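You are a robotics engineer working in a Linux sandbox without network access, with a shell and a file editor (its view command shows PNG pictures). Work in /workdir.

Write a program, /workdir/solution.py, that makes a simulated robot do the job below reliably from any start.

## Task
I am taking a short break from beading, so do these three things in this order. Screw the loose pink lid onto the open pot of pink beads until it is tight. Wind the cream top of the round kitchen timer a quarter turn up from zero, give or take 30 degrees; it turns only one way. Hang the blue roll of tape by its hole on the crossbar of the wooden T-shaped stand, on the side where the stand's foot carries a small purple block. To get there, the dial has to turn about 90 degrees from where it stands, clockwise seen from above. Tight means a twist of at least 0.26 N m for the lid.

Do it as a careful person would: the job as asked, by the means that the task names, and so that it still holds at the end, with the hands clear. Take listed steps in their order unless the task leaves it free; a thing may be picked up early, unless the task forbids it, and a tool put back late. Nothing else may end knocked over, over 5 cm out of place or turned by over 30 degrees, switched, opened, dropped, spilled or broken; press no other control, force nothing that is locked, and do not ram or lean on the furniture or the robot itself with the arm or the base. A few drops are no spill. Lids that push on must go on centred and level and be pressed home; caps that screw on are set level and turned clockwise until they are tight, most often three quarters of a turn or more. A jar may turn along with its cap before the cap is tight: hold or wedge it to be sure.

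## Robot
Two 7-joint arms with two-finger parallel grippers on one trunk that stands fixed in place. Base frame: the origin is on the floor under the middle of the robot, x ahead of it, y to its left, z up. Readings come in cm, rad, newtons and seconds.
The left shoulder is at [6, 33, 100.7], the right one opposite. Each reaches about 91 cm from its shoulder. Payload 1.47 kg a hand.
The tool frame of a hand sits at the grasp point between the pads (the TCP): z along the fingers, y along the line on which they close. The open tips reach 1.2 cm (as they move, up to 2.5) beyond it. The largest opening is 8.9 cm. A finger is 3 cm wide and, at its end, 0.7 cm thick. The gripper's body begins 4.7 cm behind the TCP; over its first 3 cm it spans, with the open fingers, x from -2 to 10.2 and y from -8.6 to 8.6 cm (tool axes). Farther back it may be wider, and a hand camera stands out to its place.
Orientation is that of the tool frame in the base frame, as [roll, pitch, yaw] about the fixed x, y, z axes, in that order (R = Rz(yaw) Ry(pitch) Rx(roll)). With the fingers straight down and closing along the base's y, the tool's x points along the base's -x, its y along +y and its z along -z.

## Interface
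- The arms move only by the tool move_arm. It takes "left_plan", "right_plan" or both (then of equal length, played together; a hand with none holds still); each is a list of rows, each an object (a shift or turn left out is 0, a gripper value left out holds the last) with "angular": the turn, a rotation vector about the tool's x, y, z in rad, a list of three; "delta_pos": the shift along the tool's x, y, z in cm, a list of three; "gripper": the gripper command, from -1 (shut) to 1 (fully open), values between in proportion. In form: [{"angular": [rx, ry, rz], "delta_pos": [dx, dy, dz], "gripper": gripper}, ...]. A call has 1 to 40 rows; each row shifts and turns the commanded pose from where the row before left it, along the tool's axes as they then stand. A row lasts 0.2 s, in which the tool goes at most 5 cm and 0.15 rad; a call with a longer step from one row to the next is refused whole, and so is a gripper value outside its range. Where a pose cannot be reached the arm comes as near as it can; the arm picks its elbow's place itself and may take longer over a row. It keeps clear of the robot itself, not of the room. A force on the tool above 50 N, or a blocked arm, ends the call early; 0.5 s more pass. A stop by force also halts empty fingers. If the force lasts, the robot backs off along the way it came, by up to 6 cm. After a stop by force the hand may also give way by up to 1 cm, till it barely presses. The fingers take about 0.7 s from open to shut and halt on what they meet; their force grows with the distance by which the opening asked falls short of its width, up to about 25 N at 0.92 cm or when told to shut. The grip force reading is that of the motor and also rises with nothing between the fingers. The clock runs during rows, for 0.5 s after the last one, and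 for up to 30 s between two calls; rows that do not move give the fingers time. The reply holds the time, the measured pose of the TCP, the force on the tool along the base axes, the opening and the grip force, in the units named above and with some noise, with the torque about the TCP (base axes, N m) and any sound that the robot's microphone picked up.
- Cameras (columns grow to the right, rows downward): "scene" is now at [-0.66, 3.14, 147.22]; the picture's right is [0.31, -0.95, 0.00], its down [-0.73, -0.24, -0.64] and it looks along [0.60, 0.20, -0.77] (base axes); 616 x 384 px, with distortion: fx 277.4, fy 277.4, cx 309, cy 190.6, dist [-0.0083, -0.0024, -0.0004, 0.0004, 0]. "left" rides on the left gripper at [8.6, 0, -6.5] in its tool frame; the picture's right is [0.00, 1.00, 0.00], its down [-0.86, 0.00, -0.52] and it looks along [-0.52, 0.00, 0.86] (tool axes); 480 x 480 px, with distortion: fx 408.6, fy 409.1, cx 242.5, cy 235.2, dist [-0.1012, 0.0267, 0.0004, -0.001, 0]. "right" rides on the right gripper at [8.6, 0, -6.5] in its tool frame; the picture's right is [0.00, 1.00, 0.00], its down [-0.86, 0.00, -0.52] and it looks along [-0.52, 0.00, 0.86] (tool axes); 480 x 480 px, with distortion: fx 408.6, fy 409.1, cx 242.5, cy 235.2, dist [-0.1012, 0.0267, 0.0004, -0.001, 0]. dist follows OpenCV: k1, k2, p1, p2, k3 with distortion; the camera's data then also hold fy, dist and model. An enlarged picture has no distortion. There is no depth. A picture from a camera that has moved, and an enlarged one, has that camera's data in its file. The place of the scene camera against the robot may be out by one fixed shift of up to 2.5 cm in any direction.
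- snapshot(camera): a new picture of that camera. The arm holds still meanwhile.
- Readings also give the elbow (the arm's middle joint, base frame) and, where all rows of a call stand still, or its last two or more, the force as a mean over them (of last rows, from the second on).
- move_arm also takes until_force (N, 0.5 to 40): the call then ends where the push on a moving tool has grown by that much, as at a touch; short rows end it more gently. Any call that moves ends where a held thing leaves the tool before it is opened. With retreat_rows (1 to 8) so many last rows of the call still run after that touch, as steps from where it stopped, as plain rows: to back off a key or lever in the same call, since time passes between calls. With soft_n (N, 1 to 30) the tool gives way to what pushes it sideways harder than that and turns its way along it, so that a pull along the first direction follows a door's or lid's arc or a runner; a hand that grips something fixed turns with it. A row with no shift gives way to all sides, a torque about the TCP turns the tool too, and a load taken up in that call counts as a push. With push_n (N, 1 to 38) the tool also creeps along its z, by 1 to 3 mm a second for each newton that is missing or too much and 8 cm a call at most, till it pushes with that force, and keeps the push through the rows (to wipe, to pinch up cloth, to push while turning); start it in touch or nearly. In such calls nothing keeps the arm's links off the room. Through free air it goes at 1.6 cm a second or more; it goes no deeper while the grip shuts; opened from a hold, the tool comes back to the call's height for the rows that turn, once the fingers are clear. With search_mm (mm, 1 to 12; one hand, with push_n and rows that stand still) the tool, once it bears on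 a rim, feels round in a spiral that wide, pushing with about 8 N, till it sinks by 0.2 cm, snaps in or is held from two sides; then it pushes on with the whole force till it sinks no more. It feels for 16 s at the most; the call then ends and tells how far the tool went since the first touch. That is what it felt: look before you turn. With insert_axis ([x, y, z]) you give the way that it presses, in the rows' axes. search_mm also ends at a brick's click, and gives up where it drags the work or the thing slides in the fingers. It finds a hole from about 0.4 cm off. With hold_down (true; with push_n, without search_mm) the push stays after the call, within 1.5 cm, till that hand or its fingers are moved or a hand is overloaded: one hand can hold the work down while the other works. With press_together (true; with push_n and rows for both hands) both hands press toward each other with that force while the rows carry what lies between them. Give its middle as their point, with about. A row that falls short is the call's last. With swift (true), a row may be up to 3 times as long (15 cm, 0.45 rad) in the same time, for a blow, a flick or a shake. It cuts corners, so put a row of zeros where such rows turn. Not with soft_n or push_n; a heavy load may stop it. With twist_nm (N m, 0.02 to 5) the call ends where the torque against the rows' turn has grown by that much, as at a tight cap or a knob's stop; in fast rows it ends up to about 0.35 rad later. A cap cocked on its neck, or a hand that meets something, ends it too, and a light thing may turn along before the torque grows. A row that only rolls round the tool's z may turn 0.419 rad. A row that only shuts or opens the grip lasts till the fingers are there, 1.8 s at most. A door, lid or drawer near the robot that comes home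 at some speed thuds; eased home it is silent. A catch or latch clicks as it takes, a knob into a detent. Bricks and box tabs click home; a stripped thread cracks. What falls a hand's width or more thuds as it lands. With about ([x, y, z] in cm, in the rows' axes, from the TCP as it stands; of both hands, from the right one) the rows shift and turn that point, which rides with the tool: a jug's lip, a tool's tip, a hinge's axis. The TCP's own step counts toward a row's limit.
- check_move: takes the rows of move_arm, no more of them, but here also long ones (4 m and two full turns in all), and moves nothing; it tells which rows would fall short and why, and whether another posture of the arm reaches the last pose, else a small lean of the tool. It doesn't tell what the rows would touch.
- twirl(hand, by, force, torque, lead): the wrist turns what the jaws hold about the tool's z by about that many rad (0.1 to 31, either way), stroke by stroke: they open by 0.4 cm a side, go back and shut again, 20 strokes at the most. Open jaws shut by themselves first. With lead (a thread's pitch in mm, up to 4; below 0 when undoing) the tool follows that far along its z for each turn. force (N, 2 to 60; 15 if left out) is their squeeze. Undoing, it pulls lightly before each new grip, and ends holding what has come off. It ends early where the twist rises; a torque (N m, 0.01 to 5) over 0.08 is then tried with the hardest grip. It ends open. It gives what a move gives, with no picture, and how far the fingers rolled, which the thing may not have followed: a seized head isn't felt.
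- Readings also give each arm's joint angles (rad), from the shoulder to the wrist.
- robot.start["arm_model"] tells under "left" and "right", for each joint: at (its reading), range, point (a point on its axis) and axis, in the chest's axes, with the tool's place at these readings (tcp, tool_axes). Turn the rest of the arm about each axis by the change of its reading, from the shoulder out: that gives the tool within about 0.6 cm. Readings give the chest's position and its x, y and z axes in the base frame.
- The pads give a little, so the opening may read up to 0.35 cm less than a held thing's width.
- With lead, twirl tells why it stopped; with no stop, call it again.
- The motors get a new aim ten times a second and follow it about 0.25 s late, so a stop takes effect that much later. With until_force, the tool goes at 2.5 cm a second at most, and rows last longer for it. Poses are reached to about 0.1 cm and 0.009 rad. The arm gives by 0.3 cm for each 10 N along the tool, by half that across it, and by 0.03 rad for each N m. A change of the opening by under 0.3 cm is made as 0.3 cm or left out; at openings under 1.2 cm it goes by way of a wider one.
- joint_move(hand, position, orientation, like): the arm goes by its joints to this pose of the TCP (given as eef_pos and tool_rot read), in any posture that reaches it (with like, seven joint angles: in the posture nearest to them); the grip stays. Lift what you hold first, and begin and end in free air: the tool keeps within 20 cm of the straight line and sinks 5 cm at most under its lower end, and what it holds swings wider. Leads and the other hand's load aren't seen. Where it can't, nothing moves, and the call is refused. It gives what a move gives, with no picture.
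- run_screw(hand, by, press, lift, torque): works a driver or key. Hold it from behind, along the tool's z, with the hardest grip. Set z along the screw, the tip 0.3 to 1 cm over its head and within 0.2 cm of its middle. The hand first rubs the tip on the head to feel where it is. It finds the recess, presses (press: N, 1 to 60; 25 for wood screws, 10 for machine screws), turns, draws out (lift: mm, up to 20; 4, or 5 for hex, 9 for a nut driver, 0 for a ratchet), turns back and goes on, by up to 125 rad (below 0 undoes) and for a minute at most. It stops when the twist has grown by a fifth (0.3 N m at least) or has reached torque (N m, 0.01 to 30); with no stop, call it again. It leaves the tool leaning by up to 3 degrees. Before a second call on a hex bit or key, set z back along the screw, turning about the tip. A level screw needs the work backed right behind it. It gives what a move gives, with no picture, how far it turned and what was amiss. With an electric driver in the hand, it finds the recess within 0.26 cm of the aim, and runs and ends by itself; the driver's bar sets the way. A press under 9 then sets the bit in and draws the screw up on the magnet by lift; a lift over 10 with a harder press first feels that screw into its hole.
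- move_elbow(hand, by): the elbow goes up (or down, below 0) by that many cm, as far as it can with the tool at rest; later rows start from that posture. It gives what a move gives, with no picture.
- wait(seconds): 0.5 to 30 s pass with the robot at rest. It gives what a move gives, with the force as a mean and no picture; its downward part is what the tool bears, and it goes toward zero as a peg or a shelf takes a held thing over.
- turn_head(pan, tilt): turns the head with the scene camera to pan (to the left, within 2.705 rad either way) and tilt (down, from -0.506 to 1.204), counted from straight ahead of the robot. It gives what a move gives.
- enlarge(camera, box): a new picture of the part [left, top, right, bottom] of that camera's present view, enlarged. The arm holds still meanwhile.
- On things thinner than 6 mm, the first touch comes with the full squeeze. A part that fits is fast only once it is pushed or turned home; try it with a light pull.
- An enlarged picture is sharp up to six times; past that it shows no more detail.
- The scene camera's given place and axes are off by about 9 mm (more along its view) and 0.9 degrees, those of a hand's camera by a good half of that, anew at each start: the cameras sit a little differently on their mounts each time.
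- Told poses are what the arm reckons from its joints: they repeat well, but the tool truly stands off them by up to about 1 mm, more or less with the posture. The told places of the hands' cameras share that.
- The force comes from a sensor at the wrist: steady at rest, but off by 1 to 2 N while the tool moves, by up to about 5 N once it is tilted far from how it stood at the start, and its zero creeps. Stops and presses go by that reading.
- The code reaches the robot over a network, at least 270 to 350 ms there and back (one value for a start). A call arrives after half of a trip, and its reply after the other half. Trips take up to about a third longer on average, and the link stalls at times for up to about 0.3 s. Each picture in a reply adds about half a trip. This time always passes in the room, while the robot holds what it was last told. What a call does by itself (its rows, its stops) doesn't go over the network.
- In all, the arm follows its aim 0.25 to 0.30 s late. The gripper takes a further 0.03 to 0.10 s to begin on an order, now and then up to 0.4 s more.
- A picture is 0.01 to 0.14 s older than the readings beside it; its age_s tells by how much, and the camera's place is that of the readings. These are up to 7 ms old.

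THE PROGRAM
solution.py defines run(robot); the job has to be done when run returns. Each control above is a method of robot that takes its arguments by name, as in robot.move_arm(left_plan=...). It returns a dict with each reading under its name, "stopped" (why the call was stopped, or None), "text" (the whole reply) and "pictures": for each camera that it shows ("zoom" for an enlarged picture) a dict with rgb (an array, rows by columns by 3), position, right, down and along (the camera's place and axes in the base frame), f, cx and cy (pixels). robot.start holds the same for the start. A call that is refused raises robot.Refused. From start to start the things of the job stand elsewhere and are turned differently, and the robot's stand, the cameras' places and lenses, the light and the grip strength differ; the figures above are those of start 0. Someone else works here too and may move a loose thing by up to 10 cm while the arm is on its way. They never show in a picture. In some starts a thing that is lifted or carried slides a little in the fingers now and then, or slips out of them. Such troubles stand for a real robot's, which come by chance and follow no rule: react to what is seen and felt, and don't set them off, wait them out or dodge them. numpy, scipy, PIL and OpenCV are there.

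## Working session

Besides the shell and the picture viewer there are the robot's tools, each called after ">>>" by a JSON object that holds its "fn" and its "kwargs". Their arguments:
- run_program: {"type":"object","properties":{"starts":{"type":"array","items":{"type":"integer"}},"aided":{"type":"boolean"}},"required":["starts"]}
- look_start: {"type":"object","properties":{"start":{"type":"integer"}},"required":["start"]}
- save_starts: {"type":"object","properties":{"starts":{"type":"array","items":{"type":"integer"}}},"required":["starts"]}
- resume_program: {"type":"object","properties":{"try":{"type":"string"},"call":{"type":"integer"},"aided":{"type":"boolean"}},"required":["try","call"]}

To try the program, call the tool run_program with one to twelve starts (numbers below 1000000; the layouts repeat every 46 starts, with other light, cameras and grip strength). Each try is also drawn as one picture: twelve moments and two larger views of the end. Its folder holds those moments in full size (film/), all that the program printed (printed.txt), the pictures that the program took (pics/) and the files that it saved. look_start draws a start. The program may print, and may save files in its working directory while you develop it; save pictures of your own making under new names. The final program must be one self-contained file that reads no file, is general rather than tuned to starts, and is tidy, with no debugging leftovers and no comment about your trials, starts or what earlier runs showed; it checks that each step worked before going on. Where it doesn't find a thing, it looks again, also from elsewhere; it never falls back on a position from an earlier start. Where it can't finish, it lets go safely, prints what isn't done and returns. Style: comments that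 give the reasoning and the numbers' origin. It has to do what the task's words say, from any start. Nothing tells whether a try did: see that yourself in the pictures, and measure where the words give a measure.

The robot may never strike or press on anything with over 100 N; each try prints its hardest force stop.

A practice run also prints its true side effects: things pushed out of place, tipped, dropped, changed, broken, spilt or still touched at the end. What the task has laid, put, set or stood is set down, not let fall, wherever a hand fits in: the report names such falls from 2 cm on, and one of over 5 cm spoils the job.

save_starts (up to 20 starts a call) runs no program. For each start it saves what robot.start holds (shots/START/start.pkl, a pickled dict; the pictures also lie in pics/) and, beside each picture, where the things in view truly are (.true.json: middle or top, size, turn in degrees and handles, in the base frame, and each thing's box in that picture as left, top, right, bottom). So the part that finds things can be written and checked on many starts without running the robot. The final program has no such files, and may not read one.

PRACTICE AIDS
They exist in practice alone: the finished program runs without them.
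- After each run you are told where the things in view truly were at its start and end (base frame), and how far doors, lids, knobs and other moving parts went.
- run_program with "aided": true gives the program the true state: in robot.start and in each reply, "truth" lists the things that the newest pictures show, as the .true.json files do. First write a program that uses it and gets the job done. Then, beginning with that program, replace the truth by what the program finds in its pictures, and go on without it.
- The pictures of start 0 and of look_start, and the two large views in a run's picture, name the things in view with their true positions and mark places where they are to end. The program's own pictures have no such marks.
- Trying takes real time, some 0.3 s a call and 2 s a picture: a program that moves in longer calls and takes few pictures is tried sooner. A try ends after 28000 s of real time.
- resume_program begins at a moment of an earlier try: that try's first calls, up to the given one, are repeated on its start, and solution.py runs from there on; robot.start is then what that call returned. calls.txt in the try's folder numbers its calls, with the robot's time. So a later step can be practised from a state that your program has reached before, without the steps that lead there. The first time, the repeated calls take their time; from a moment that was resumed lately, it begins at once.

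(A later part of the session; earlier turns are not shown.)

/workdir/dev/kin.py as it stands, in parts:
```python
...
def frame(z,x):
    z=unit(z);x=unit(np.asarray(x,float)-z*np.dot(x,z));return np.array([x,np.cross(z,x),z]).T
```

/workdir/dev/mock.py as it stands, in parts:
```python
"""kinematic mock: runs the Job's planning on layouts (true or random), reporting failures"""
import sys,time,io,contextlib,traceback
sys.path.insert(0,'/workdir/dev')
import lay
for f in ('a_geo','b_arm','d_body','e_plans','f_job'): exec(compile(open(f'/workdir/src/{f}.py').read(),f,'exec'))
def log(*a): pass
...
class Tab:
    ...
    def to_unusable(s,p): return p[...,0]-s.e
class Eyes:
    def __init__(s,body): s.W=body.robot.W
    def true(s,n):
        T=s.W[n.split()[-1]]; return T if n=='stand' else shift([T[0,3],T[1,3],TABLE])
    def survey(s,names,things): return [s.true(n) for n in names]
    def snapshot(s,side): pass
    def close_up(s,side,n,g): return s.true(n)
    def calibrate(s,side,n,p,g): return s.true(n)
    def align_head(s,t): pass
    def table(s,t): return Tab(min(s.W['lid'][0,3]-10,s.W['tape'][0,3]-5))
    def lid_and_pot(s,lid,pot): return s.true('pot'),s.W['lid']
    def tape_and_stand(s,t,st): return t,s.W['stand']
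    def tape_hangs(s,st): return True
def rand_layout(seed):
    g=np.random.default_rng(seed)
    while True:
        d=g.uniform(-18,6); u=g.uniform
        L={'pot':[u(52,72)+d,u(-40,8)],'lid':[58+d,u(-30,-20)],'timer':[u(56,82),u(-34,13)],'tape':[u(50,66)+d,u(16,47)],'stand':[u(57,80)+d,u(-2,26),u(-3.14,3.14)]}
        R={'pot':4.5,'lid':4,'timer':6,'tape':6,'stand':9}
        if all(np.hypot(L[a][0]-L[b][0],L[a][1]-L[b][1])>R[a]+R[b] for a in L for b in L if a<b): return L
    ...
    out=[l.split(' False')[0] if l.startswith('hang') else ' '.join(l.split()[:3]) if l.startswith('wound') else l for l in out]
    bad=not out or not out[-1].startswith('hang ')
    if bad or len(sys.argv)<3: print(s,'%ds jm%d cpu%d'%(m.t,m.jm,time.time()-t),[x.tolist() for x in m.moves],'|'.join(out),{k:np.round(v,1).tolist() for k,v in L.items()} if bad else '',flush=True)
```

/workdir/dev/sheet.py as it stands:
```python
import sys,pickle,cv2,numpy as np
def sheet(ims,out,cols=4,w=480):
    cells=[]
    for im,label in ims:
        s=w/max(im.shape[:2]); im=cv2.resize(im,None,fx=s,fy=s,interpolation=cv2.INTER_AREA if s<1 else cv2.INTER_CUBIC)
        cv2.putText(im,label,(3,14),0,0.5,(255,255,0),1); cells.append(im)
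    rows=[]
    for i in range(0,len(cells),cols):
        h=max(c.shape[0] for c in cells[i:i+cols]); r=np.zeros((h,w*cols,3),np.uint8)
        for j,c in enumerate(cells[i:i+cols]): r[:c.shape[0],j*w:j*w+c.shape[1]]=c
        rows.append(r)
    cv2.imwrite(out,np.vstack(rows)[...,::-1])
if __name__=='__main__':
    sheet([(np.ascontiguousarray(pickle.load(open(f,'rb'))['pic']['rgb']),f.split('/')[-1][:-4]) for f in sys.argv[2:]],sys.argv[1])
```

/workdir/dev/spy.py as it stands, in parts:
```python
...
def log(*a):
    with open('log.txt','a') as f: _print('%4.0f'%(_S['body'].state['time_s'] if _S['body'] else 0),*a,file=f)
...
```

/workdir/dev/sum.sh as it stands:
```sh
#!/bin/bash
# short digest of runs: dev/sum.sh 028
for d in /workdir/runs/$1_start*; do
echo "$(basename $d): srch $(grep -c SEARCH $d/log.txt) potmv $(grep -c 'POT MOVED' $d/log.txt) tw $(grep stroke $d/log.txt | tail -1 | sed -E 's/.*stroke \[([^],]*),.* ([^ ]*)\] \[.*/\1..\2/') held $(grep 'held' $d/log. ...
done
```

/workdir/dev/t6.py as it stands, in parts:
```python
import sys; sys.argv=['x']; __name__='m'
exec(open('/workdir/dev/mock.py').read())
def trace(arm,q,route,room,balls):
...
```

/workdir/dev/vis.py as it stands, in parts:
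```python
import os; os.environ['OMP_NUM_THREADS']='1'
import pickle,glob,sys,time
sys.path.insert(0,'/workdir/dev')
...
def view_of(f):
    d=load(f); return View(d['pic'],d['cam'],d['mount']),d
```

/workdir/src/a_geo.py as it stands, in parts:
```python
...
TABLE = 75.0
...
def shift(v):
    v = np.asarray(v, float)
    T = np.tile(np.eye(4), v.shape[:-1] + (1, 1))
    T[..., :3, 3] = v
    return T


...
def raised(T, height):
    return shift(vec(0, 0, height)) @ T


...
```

>>> {"fn": "run_program", "kwargs": {"starts": [20,21,22,23,24,25,26,27,28,29,30,31], "aided": true}}

```text
start 20: the program ran to its end; ended at 391 s after 232 calls; force stops 0; side effects: none; picture: runs/028_start20/film.png
truly, at the start (base frame, cm): pink bead pot middle [66.1, 2.4, 78.0], turned 22.0 degrees; dial middle [64.1, 15.5, 79.8], turned to 0.0 degrees (shut 0.0, open 355.0); masking tape middle [63.7, 42.2, 76.2], turned -143.0 degrees; stand's bar top [81.8, 25.2, 92.8], turned 66.0 degrees; kitchen timer middle [64.1, 15.5, 76.7], turned -87.0 degrees; lid middle [58.0, -25.0, 75.6], turned -90.0 degrees
truly, at the end (base frame, cm): pink bead pot middle [66.6, 2.5, 78.0], turned 15.0 degrees; dial middle [63.8, 15.4, 79.8], turned to 88.9 degrees (shut 0.0, open 355.0); masking tape middle [82.0, 25.5, 89.0], turned 171.0 degrees; stand's bar top [81.8, 25.2, 92.8], turned 66.0 degrees
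truly, parts that move: dial turns from 0 (shut) to 355 (open) degrees: 0 at the start, 0 to 101.2 on the way, 88.9 at the end; tool drawer slides from 0 (shut) to 280 (open) mm: 0 at the start, 0 to 0 on the way, 0 at the end; kitchen scale tare button slides from 0 (shut) to 2 (open) mm: -0 at the start, -0 to -0 on the way, -0 at the end; band drawer slides from 0 (shut) to 280 (open) mm: 0 at the start, 0 to 0 on the way, 0 at the end
While trying to hang up the tape: it slipped from the fingers.
All is done.

start 21: the program ran to its end; ended at 346 s after 206 calls; force stops 0; side effects: none; picture: runs/028_start21/film.png
truly, at the start (base frame, cm): pink bead pot middle [62.0, -35.5, 78.0], turned -88.0 degrees; dial middle [54.5, -2.7, 79.8], turned to 0.0 degrees (shut 0.0, open 355.0); masking tape middle [50.2, 31.2, 76.2], turned 0.0 degrees; stand's bar top [65.6, 29.0, 92.8], turned 170.0 degrees; lid middle [58.0, -25.0, 75.6], turned -90.0 degrees; kitchen timer middle [54.5, -2.7, 76.7], turned -83.0 degrees; loose blue loom band middle [74.4, -17.2, 75.1]
truly, at the end (base frame, cm): pink bead pot middle [62.7, -35.7, 78.0], turned -104.0 degrees; dial middle [54.6, -2.7, 79.8], turned to 92.8 degrees (shut 0.0, open 355.0); masking tape middle [65.0, 29.1, 89.0], turned 64.0 degrees; stand's bar top [65.6, 29.0, 92.8], turned 170.0 degrees
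truly, parts that move: dial turns from 0 (shut) to 355 (open) degrees: 0 at the start, 0 to 100 on the way, 92.8 at the end; tool drawer slides from 0 (shut) to 280 (open) mm: 0 at the start, 0 to 0 on the way, 0 at the end; band drawer slides from 0 (shut) to 280 (open) mm: 0 at the start, 0 to 0 on the way, 0 at the end; kitchen scale tare button slides from 0 (shut) to 2 (open) mm: -0 at the start, -0 to -0 on the way, -0 at the end
All is done.

start 22: the program ran to its end; ended at 353 s after 209 calls; force stops 0; side effects: none; picture: runs/028_start22/film.png
truly, at the start (base frame, cm): pink bead pot middle [63.8, -15.9, 78.0], turned 150.0 degrees; dial middle [58.5, 4.5, 79.8], turned to 0.0 degrees (shut 0.0, open 355.0); masking tape middle [63.8, 47.7, 76.2], turned 87.0 degrees; stand's bar top [75.1, 27.5, 92.8], turned 55.0 degrees; lid middle [53.0, -20.0, 75.6], turned -90.0 degrees; kitchen timer middle [58.5, 4.5, 76.7], turned -59.0 degrees; loose blue loom band middle [69.4, -12.1, 75.1]; loose blue loom band middle [69.9, -16.0, 75.1]; loose blue loom band middle [71.5, -10.0, 75.1]; loose blue loom band middle [71.8, -11.9, 75.2]; loose blue loom band middle [71.7, -16.1, 75.1]; loose blue loom band middle [72.5, -13.8, 75.1]; loose blue loom band middle [73.1, -12.9, 75.1]; bracelet stand middle [72.2, 23.4, 85.1], turned 55.0 degrees; tool drawer middle [59.2, -18.0, 65.1], slid to 0.0 (shut 0.0, open 28.0); loose pink loom band middle [77.9, -12.9, 75.1]
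truly, at the end (base frame, cm): pink bead pot middle [64.3, -15.7, 78.0], turned 142.0 degrees; dial middle [58.0, 4.4, 79.8], turned to 90.7 degrees (shut 0.0, open 355.0); masking tape middle [75.5, 28.2, 89.0], turned -17.0 degrees; stand's bar top [75.1, 27.5, 92.8], turned 55.0 degrees
truly, parts that move: dial turns from 0 (shut) to 355 (open) degrees: 0 at the start, 0 to 97.5 on the way, 90.7 at the end; tool drawer slides from 0 (shut) to 280 (open) mm: 0 at the start, 0 to 0 on the way, 0 at the end; kitchen scale tare button slides from 0 (shut) to 2 (open) mm: -0 at the start, -0 to -0 on the way, -0 at the end; band drawer slides from 0 (shut) to 280 (open) mm: 0 at the start, 0 to 0 on the way, 0 at the end; band box lid turns from 0 (shut) to 115 (open) degrees: 115 at the start, 115 to 115 on the way, 115 at the end
All is done.

start 23: the program ran to its end; ended at 414 s after 221 calls; force stops 0; side effects: none; picture: runs/028_start23/film.png
truly, at the start (base frame, cm): pink bead pot middle [69.4, -18.3, 78.0], turned 145.0 degrees; dial middle [56.7, -0.7, 79.8], turned to 0.0 degrees (shut 0.0, open 355.0); masking tape middle [58.8, 42.1, 76.2], turned 128.0 degrees; stand's bar top [76.8, 22.1, 92.8], turned 105.0 degrees; kitchen timer middle [56.7, -0.7, 76.7], turned 101.0 degrees; orange pony bead middle [79.4, -55.2, 75.7], turned -38.0 degrees; green pony bead middle [79.1, -54.1, 75.7], turned -58.0 degrees; purple pony bead middle [80.2, -52.3, 75.7], turned -66.0 degrees
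truly, at the end (base frame, cm): pink bead pot middle [69.7, -18.4, 78.0], turned 135.0 degrees; dial middle [56.5, -0.8, 79.8], turned to 93.6 degrees (shut 0.0, open 355.0); masking tape middle [76.8, 22.4, 88.9], turned -129.0 degrees; stand's bar top [76.8, 22.1, 92.8], turned 105.0 degrees
truly, parts that move: dial turns from 0 (shut) to 355 (open) degrees: 0 at the start, 0 to 104.2 on the way, 93.6 at the end; tool drawer slides from 0 (shut) to 280 (open) mm: 0 at the start, 0 to 0 on the way, 0 at the end; kitchen scale tare button slides from 0 (shut) to 2 (open) mm: -0 at the start, -0 to -0 on the way, -0 at the end; band drawer slides from 0 (shut) to 280 (open) mm: 0 at the start, 0 to 0 on the way, 0 at the end; band box lid turns from 0 (shut) to 115 (open) degrees: 115 at the start, 115 to 115 on the way, 115 at the end
All is done.

start 24: the program ran to its end; ended at 355 s after 211 calls; force stops 0; side effects: none; picture: runs/028_start24/film.png
truly, at the start (base frame, cm): pink bead pot middle [53.4, 2.9, 78.0], turned 132.0 degrees; dial middle [59.4, -15.5, 79.8], turned to 0.0 degrees (shut 0.0, open 355.0); masking tape middle [54.4, 25.4, 76.2], turned 28.0 degrees; stand's bar top [73.2, 7.2, 92.8], turned 7.0 degrees; kitchen timer middle [59.4, -15.5, 76.7], turned -98.0 degrees; lid middle [58.0, -25.0, 75.6], turned -90.0 degrees
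truly, at the end (base frame, cm): pink bead pot middle [53.3, 2.8, 78.0], turned 107.0 degrees; dial middle [59.4, -15.5, 79.8], turned to 94.3 degrees (shut 0.0, open 355.0); masking tape middle [73.7, 7.2, 89.0], turned 71.0 degrees; stand's bar top [73.2, 7.3, 92.8], turned 7.0 degrees
truly, parts that move: dial turns from 0 (shut) to 355 (open) degrees: 0 at the start, 0 to 101.3 on the way, 94.3 at the end; tool drawer slides from 0 (shut) to 280 (open) mm: 0 at the start, 0 to 0 on the way, 0 at the end; band drawer slides from 0 (shut) to 280 (open) mm: 0 at the start, 0 to 0 on the way, 0 at the end
All is done.

start 25: the program ran to its end; ended at 298 s after 188 calls; force stops 0; side effects: none; picture: runs/028_start25/film.png
truly, at the start (base frame, cm): pink bead pot middle [43.4, -28.1, 78.0], turned -12.0 degrees; dial middle [66.8, -9.2, 79.8], turned to 0.0 degrees (shut 0.0, open 355.0); masking tape middle [49.2, 33.8, 76.2], turned -113.0 degrees; stand's bar top [78.1, 15.9, 92.8], turned -2.0 degrees; bracelet stand middle [73.1, 16.1, 85.1], turned -2.0 degrees; lid middle [53.0, -30.0, 75.6], turned -90.0 degrees; loom base middle [76.0, 17.7, 76.8], turned -2.0 degrees; kitchen timer middle [66.8, -9.2, 76.7], turned 89.0 degrees; C-clip middle [74.7, 32.9, 75.1], turned -27.0 degrees
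truly, at the end (base frame, cm): pink bead pot middle [43.6, -27.9, 78.0], turned -16.0 degrees; dial middle [66.8, -8.9, 79.8], turned to 90.9 degrees (shut 0.0, open 355.0); masking tape middle [78.3, 16.0, 89.0], turned -114.0 degrees; stand's bar top [78.1, 16.0, 92.8], turned -1.0 degrees
truly, parts that move: dial turns from 0 (shut) to 355 (open) degrees: 0 at the start, 0 to 97.3 on the way, 90.9 at the end; tool drawer slides from 0 (shut) to 280 (open) mm: 0 at the start, 0 to 0 on the way, 0 at the end; band drawer slides from 0 (shut) to 280 (open) mm: 0 at the start, 0 to 0 on the way, 0 at the end; kitchen scale tare button slides from 0 (shut) to 2 (open) mm: -0 at the start, -0 to -0 on the way, -0 at the end
All is done.

start 26: the program ran to its end; ended at 374 s after 218 calls; force stops 0; side effects: none; picture: runs/028_start26/film.png
truly, at the start (base frame, cm): pink bead pot middle [72.4, -25.2, 78.0], turned -76.0 degrees; dial middle [62.0, -14.8, 79.8], turned to 0.0 degrees (shut 0.0, open 355.0); masking tape middle [62.0, 26.3, 76.2], turned -128.0 degrees; stand's bar top [61.7, 3.2, 92.8], turned -174.0 degrees; lid middle [58.0, -25.0, 75.6], turned -90.0 degrees; kitchen timer middle [62.0, -14.8, 76.7], turned -23.0 degrees; bracelet stand middle [66.7, 3.7, 85.1], turned -174.0 degrees; loom base middle [64.0, 1.8, 76.8], turned -174.0 degrees
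truly, at the end (base frame, cm): pink bead pot middle [72.8, -26.0, 78.0], turned -95.0 degrees; dial middle [62.0, -15.1, 79.8], turned to 94.6 degrees (shut 0.0, open 355.0); masking tape middle [60.6, 3.1, 88.9], turned -71.0 degrees; stand's bar top [61.7, 3.2, 92.8], turned -174.0 degrees
truly, parts that move: dial turns from 0 (shut) to 355 (open) degrees: 0 at the start, 0 to 103 on the way, 94.6 at the end; tool drawer slides from 0 (shut) to 280 (open) mm: 0 at the start, 0 to 0 on the way, 0 at the end; band drawer slides from 0 (shut) to 280 (open) mm: 0 at the start, 0 to 0 on the way, 0 at the end; band box lid turns from 0 (shut) to 115 (open) degrees: 115 at the start, 115 to 115 on the way, 115 at the end
All is done.

start 27: the program ran to its end; ended at 355 s after 210 calls; force stops 0; side effects: none; picture: runs/028_start27/film.png
truly, at the start (base frame, cm): pink bead pot middle [74.8, -36.1, 78.0], turned -122.0 degrees; dial middle [56.6, -4.1, 79.8], turned to 0.0 degrees (shut 0.0, open 355.0); masking tape middle [60.8, 21.8, 76.2], turned -172.0 degrees; kitchen timer middle [56.6, -4.1, 76.7], turned 6.0 degrees
truly, at the end (base frame, cm): pink bead pot middle [75.6, -36.4, 78.0], turned -142.0 degrees; dial middle [56.4, -4.2, 79.8], turned to 88.7 degrees (shut 0.0, open 355.0); masking tape middle [80.5, 22.1, 89.0], turned 4.0 degrees; stand's bar top [80.4, 21.5, 92.8], turned 68.0 degrees
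truly, parts that move: dial turns from 0 (shut) to 355 (open) degrees: 0 at the start, 0 to 95 on the way, 88.7 at the end; tool drawer slides from 0 (shut) to 280 (open) mm: 0 at the start, 0 to 0 on the way, 0 at the end; band drawer slides from 0 (shut) to 280 (open) mm: 0 at the start, 0 to 0 on the way, 0 at the end; band box lid turns from 0 (shut) to 115 (open) degrees: 115 at the start, 115 to 115 on the way, 115 at the end
All is done.

start 28: the program ran to its end; ended at 310 s after 182 calls; force stops 0; side effects: none; picture: runs/028_start28/film.png
truly, at the start (base frame, cm): pink bead pot middle [50.6, -33.7, 78.0], turned 58.0 degrees; dial middle [75.9, -28.7, 79.8], turned to 0.0 degrees (shut 0.0, open 355.0); masking tape middle [62.2, 27.2, 76.2], turned -31.0 degrees; stand's bar top [67.7, 3.6, 92.8], turned -100.0 degrees; bracelet stand middle [68.6, 8.5, 85.1], turned -100.0 degrees; lid middle [58.0, -25.0, 75.6], turned -90.0 degrees; loom base middle [69.7, 5.4, 76.8], turned -100.0 degrees
truly, at the end (base frame, cm): pink bead pot middle [50.9, -34.6, 78.0], turned 31.0 degrees; dial middle [75.9, -28.8, 79.8], turned to 94.0 degrees (shut 0.0, open 355.0); masking tape middle [67.6, 3.1, 88.9], turned -17.0 degrees; stand's bar top [67.7, 3.5, 92.8], turned -101.0 degrees
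truly, parts that move: dial turns from 0 (shut) to 355 (open) degrees: 0 at the start, 0 to 100.5 on the way, 94 at the end; tool drawer slides from 0 (shut) to 280 (open) mm: 0 at the start, 0 to 0 on the way, 0 at the end; band drawer slides from 0 (shut) to 280 (open) mm: 0 at the start, 0 to 0 on the way, 0 at the end
All is done.

start 29: the program ran to its end; ended at 560 s after 388 calls; force stops 0; side effects: none; picture: runs/028_start29/film.png
truly, at the start (base frame, cm): pink bead pot middle [51.7, -3.4, 78.0], turned 87.0 degrees; dial middle [50.8, 5.1, 79.8], turned to 0.0 degrees (shut 0.0, open 355.0); masking tape middle [55.9, 33.0, 76.2], turned -71.0 degrees; stand's bar top [59.9, 11.5, 92.8], turned -176.0 degrees; bracelet stand middle [64.9, 11.9, 85.1], turned -176.0 degrees; kitchen timer middle [50.8, 5.1, 76.7], turned 113.0 degrees; loom base middle [62.2, 10.0, 76.8], turned -176.0 degrees; lid middle [58.0, -20.0, 75.6], turned -90.0 degrees
truly, at the end (base frame, cm): pink bead pot middle [51.8, -3.4, 78.0], turned 60.0 degrees; dial middle [50.6, 5.0, 79.8], turned to 72.6 degrees (shut 0.0, open 355.0); masking tape middle [16.7, -11.9, 5.8], turned -137.0 degrees; stand's bar top [59.9, 11.5, 92.8], turned -176.0 degrees
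truly, parts that move: dial turns from 0 (shut) to 355 (open) degrees: 0 at the start, 0 to 97.6 on the way, 72.6 at the end; tool drawer slides from 0 (shut) to 280 (open) mm: 0 at the start, 0 to 0 on the way, 0 at the end; band drawer slides from 0 (shut) to 280 (open) mm: 0 at the start, 0 to 0 on the way, 0 at the end
While trying to hang up the tape: the left hand met something on its way.
While trying to hang up the tape: it slipped from the fingers.
While trying to hang up the tape: can't find the tape.
While trying to hang up the tape: can't find the tape.
While trying to hang up the tape: can't find the tape.
Not done: hang up the tape.

start 30: the program ran to its end; ended at 361 s after 231 calls; force stops 0; side effects: none; picture: runs/028_start30/film.png
truly, at the start (base frame, cm): pink bead pot middle [69.8, -28.2, 78.0], turned -71.0 degrees; dial middle [73.1, 5.7, 79.8], turned to 0.0 degrees (shut 0.0, open 355.0); masking tape middle [59.6, 22.7, 76.2], turned 122.0 degrees; stand's bar top [83.9, 20.2, 92.8], turned 13.0 degrees; kitchen timer middle [73.1, 5.7, 76.7], turned 168.0 degrees; bracelet stand middle [79.0, 19.1, 85.1], turned 13.0 degrees
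truly, at the end (base frame, cm): pink bead pot middle [70.2, -28.2, 78.0], turned -75.0 degrees; dial middle [73.2, 5.5, 79.8], turned to 94.1 degrees (shut 0.0, open 355.0); masking tape middle [84.3, 20.4, 89.0], turned 77.0 degrees; stand's bar top [83.9, 20.2, 92.8], turned 13.0 degrees
truly, parts that move: dial turns from 0 (shut) to 355 (open) degrees: 0 at the start, 0 to 101.3 on the way, 94.1 at the end; tool drawer slides from 0 (shut) to 280 (open) mm: 0 at the start, 0 to 0 on the way, 0 at the end; band drawer slides from 0 (shut) to 280 (open) mm: 0 at the start, 0 to 0 on the way, 0 at the end; band box lid turns from 0 (shut) to 115 (open) degrees: 115 at the start, 115 to 115 on the way, 115 at the end
All is done.

start 31: the program ran to its end; ended at 371 s after 215 calls; force stops 0; side effects: none; picture: runs/028_start31/film.png
truly, at the start (base frame, cm): pink bead pot middle [69.4, -18.1, 78.0], turned -64.0 degrees; dial middle [62.2, 5.1, 79.8], turned to 0.0 degrees (shut 0.0, open 355.0); masking tape middle [63.3, 28.1, 76.2], turned -113.0 degrees; stand's bar top [79.9, 28.4, 92.8], turned 99.0 degrees; kitchen timer middle [62.2, 5.1, 76.7], turned -9.0 degrees
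truly, at the end (base frame, cm): pink bead pot middle [70.2, -18.1, 78.0], turned -69.0 degrees; dial middle [62.1, 5.1, 79.8], turned to 87.1 degrees (shut 0.0, open 355.0); masking tape middle [79.8, 28.8, 89.0], turned -158.0 degrees; stand's bar top [79.9, 28.4, 92.8], turned 99.0 degrees
truly, parts that move: dial turns from 0 (shut) to 355 (open) degrees: 0 at the start, 0 to 95 on the way, 87.1 at the end; tool drawer slides from 0 (shut) to 280 (open) mm: 0 at the start, 0 to 0 on the way, 0 at the end; band drawer slides from 0 (shut) to 280 (open) mm: 0 at the start, 0 to 0 on the way, 0 at the end; band box lid turns from 0 (shut) to 115 (open) degrees: 115 at the start, 115 to 115 on the way, 115 at the end
All is done.
```

```bash
cd /workdir; dev/sum.sh 028; for n in 29 20; do sed -n '/wind the timer/,$p' runs/028_start$n/log.txt | grep -vE "scene (stand|closed|timer|pot)" | head -28 | cut -c1-150; echo; done
```

```text
028_start20: srch 0 potmv 2 tw -0.02..0.37 held lid:0.89 tape:0.61  hang True 0.62 [ 5.49 -0.08 14.  ] low  
028_start21: srch 0 potmv 2 tw -0.06..0.37 held lid:0.97 tape:0.75  hang True 0.68 [ 5.56  0.01 14.  ] low  
028_start22: srch 0 potmv 2 tw 0.02..0.45 held lid:0.88 tape:0.63  hang True 0.63 [ 5.81 -0.18 14.  ] low  
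028_start23: srch 0 potmv 2 tw 0.01..0.45 held lid:0.88 tape:0.63  hang True 0.64 [ 5.48 -0.13 13.9 ] low tape:0.66  
028_start24: srch 0 potmv 2 tw -0.02..0.38 held lid:0.95 tape:0.78  hang True 0.70 [ 5.64 -0.14 14.  ] low  
028_start25: srch 0 potmv 0 tw -0.01..0.49 held lid:0.95 tape:0.82  hang True 0.79 [ 5.34  0.12 14.  ] low stand:0.64 stand:0.64 stand:0.32 stand:0.31 stand:0.63  
028_start26: srch 1 potmv 2 tw -0.01..0.41 held lid:0.98 tape:0.79  hang True 0.86 [ 6.2   0.14 13.9 ] low  
028_start27: srch 0 potmv 2 tw -0.03..0.37 held lid:0.98 tape:0.73  hang True 0.62 [ 5.49  0.24 14.  ] low  
028_start28: srch 1 potmv 0 tw 0.02..0.47 held lid:0.92 tape:0.65  hang True 0.58 [ 5.47 -0.02 13.9 ] low  
028_start29: srch 0 potmv 2 tw 0.04..0.47 held lid:0.95  hang False 0.00 [ 49.88  19.87 -69.2 ] low tape:0.66 tape:0.13 tape:0.08 tape:0.07 tape:0.09 tape:0.06 tape:0.11 tape:0.05 tape:0.08 tape:0.11 tape:0.06 tape:0.11 tape:0.12 tape:0.08 tape:0.12 tape:0.07 tape:0.10 tape:0.08 tape:0.08 tape:0.08 tape:0.08 tape:0.11 tape:0.07 tape:0.08 tape:0.08 tape:0.08 tape:0.11 tape:0.06 tape:0.03 tape:0.10 tape:0.05 tape:0.15 tape:0.11 tape:0.08 tape:0.12 tape:0.09 tape:0.09 tape:0.08 tape:0.09 tape:0.08 tape:0.07 tape:0.12 tape:0.08 tape:0.07 tape:0.08 tape:0.04 tape:0.10 tape:0.06 tape:0.05 tape:0.09 tape:0.03 tape:0.14 tape:0.12 tape:0.08 tape:0.12 tape:0.09 tape:0.09 tape:0.07 tape:0.08 tape:0.08 tape:0.03  
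028_start30: srch 0 potmv 2 tw -0.0..0.49 held lid:1.00 tape:0.80  hang True 0.75 [ 5.6   0.12 14.  ] low  
028_start31: srch 0 potmv 2 tw -0.05..0.37 held lid:1.00 tape:0.73  hang True 0.78 [ 5.27  0.11 14.  ] low  
 315 == wind the timer True {'pink bead pot': 60.0, 'kitchen timer': 111.0} 48.6
 320 hangs 196 False 0.00 [  7.1  -21.65   1.2 ]
 320   see 201 scene tape 1.00 [-0.19  0.03] moved 0.0 
 332   see 205 left stand 0.78 [-0.08  0.27] moved 0.1 yaw 1
 334 tape plan 5.7
 348   see 208 left tape 0.90 [-0.18  0.16] moved 0.1 
 350   see 210 left tape 0.81 [-0.18  0.19] moved 0.0 
 354   stop move_arm stopped in row 5 (left hand): the force on the tool changed by as much {'until_force': 7}
 354 PRINT While trying to hang up the tape: the left hand met something on its way.
 359 hangs 216 False 0.00 [ 10.73 -16.4    1.2 ]
 359   see 221 scene tape 1.00 [-0.17 -0.03] moved 6.4 
 370   see 225 left stand 0.77 [-0.04  0.27] moved 0.2 yaw 1
 373 tape plan 5.7
 388   see 229 left tape 0.66 [-0.17  0.15] moved 0.2 
 390   see 231 left tape 0.72 [-0.21  0.16] moved 0.0 
 396 grasp left tape 2.08 28.2
 398   stop move_arm stopped in row 5 (left hand): the held thing left the tool; the comman {}
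 398   SOUND heard: thud
 398 PRINT While trying to hang up the tape: it slipped from the fingers.
 400 hangs 237 False 0.00 [ 49.92  20.1  -69.2 ]
 400   see 242 scene tape 0.08 [53.44 -0.82] moved 1.9 
 400   see 243 scene tape 0.07 [62.56  0.12] moved 3.3 
 400   see 244 scene tape 0.07 [78.47 28.35] moved 2.5 
 400   see 245 scene tape 0.05 [77.63 17.15] moved 4.0 
 400   see 246 scene tape 0.08 [53.42 -0.81] moved 3.8 
 412   see 250 right tape 0.13 [53.35 -7.21] moved 1.5 
 412   see 251 right tape 0.08 [56.88  0.5 ] moved 0.7 
 412   see 252 right tape 0.07 [ 22.31 -42.48] moved 0.4 

 290 == wind the timer True {'pink bead pot': 15.0, 'kitchen timer': -87.0} 0.0
 293 hangs 178 False 0.00 [13.14 23.52  1.2 ]
 293   see 183 scene tape 0.84 [-0.07 -0.1 ] moved 0.1 
 302   see 187 left stand 0.82 [-0.06 -0.14] moved 0.2 yaw 0
 304 tape plan 7.8
 318   see 192 left tape 0.83 [-0.01 -0.05] moved 0.1 
 320   see 194 left tape 0.88 [-0.01 -0.08] moved 0.0 
 326 grasp left tape 2.21 25.5
 328   stop move_arm stopped in row 6 (left hand): the held thing left the tool; the comman {}
 328 PRINT While trying to hang up the tape: it slipped from the fingers.
 330 hangs 200 False 0.00 [14.04 25.66  1.2 ]
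 330   see 205 scene tape 0.89 [ 0.05 -0.04] moved 0.3 
 343   see 209 left stand 0.83 [-0.06 -0.13] moved 0.2 yaw 0
 345 tape plan 7.8
 361   see 215 left tape 0.86 [ 0.02 -0.02] moved 0.0 
 363   see 217 left tape 0.89 [ 0.03 -0.04] moved 0.0 
 368 grasp left tape 2.12 25.1
 372 held 221 tape 0.61 slid [-0.14  0.02  0.04] tipped 0.1 err [-0.05 -0.05  0.12] tilt 89.9 true 90
 382   stop move_arm stopped in row 7 (left hand): the force on the tool changed by as much {'until_force': 2.5}
 382   at left [79.61 27.95 85.64] {'until_force': 2.5}
 390 hangs 232 True 0.62 [ 5.49 -0.08 14.  ]
 390 == hang up the tape True {'pink bead pot': 15.0, 'kitchen timer': -90.0} 89.0
 390 == clear the hands True {'pink bead pot': 15.0, 'kitchen timer': -90.0} 89.0
 390 PRINT All is done.
```

```bash
cd /workdir && cat dev/lay.py && python3 - <<'E'
p='dev/mock.py'; s=open(p).read()
a=s.index('class Eyes:'); b=s.index('def rand_layout')
s=s[:a]+'''class Si:
    def __init__(s,f): s.frame=f; s.share=1; s.views=[None]
def facing_purple(v,f): return f
def grounded(frame): return raised(frame, TABLE - frame[2, 3])
class Eyes:
    SURE=0.7
    def __init__(s,body): s.W=body.robot.W; s.body=body
    def true(s,n):
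        T=s.W[n.split()[-1]]; return T if n in('stand','tape') else shift([T[0,3],T[1,3],TABLE])
    def search(s,o,n,last): return Si(s.true(n))
    def inspect(s,o,n,*a): return Si(s.true(n))
    def snapshot(s,side): pass
    def close_up(s,side,n,g): return Si(s.true(n))
    def calibrate(s,side,n,p,g): return s.true(n)
    def align_head(s,t): pass
    def table(s,t): return Tab(min(s.W['lid'][0,3]-10,s.W['tape'][0,3]-5))
    def lid_and_pot(s,lid,pot): return s.W['lid'],s.true('pot')
    def tape_in_hand(s,t): return t
    def stand_again(s,*a): return None
    def lid_upturned(s,*a): return False
    def tape_hangs(s,st): return s.W['tape'][2,3]>85
'''+s[b:]
s=s.replace("bad=not out or not out[-1].startswith('hang ')","bad=not out or out[0]!='All is done.'")
s=s.replace("for f in ('a_geo','b_arm','d_body','e_plans','f_job')","for f in ('a_geo','b_arm','d_body','e_plans','f_job')")
s=s.replace("import sys,time","import os; os.environ['OMP_NUM_THREADS']='1'\nimport sys,time")
open(p,'w').write(s)
E
timeout 500 python3 dev/mock.py "range(4)"
```

```text
import json,pickle,math,numpy as np
def layout(s):
    T={}
    for c in ('scene','left','right'):
        for t in json.load(open(f'/workdir/shots/{s}/pics/000_{c}.true.json'))['things']:
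            if t['name']=='lid' and abs(t['size'][0]-4.9)>0.3: continue
            T[t['name']]=t
    o={}
    o['pot']=T['pink bead pot']['centre'][:2]; o['timer']=T['dial']['centre'][:2]; o['tape']=T['masking tape']['centre'][:2]
    o['lid']=T['lid']['centre'][:2] if 'lid' in T else [58,-25]
    if "stand's bar" in T:
        b=T["stand's bar"]; a=math.radians(b['yaw']); o['stand']=[b['top'][0]-5*math.cos(a),b['top'][1]-5*math.sin(a),a]
    else:
        b=T['bracelet stand']; o['stand']=b['centre'][:2]+[math.radians(b['yaw'])]
    return o
def start(s): return pickle.load(open(f'/workdir/shots/{s}/start.pkl','rb'))
0 218s jm39 cpu18 [] All is done. 
1 248s jm41 cpu26 [[67.0, -12.0], [58.0, -13.0]] All is done. 
2 241s jm37 cpu26 [[38.0, -14.0], [43.0, -21.0]] All is done. 
3 244s jm37 cpu18 [[44.0, -10.0], [58.0, -8.0]] All is done. 
```

```bash
cd /workdir && grep -hE "see [0-9]+ (left|right) timer" runs/028_start2{0,1,2,4}/log.txt; python3 - <<'E'
exec(open('/workdir/dev/vis.py').read())
import re
ims=[]
for n in (20,21,22,24):
    L=open(f'runs/028_start{n}/log.txt').read()
    m=re.findall(r'see (\d+) (left|right) timer',L)[-1]
    v,d=view_of(f'runs/028_start{n}/p{int(m[0]):03d}_{m[1]}.pkl'); ims.append((np.ascontiguousarray(d['pic']['rgb']),str(n)))
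for n in (20,21,22,24):
    L=open(f'runs/028_start{n}/log.txt').read()
    m=re.findall(r'see (\d+) (scene) timer',L)[-1]
    v,d=view_of(f'runs/028_start{n}/p{int(m[0]):03d}_{m[1]}.pkl'); ims.append((np.ascontiguousarray(d['pic']['rgb'][40:300,180:440]),str(n)))
sheet(ims,'/tmp/s.png',4,400)
E
```

```text
 269   see 165 left timer 0.98 [-0.07 -0.02] moved 0.1 
 266   see 164 left timer 1.00 [0.1  0.05] moved 0.1 
 274   see 167 left timer 1.00 [-0.1   0.06] moved 0.1 
 270   see 167 right timer 1.00 [-0.06 -0.07] moved 0.1 
```

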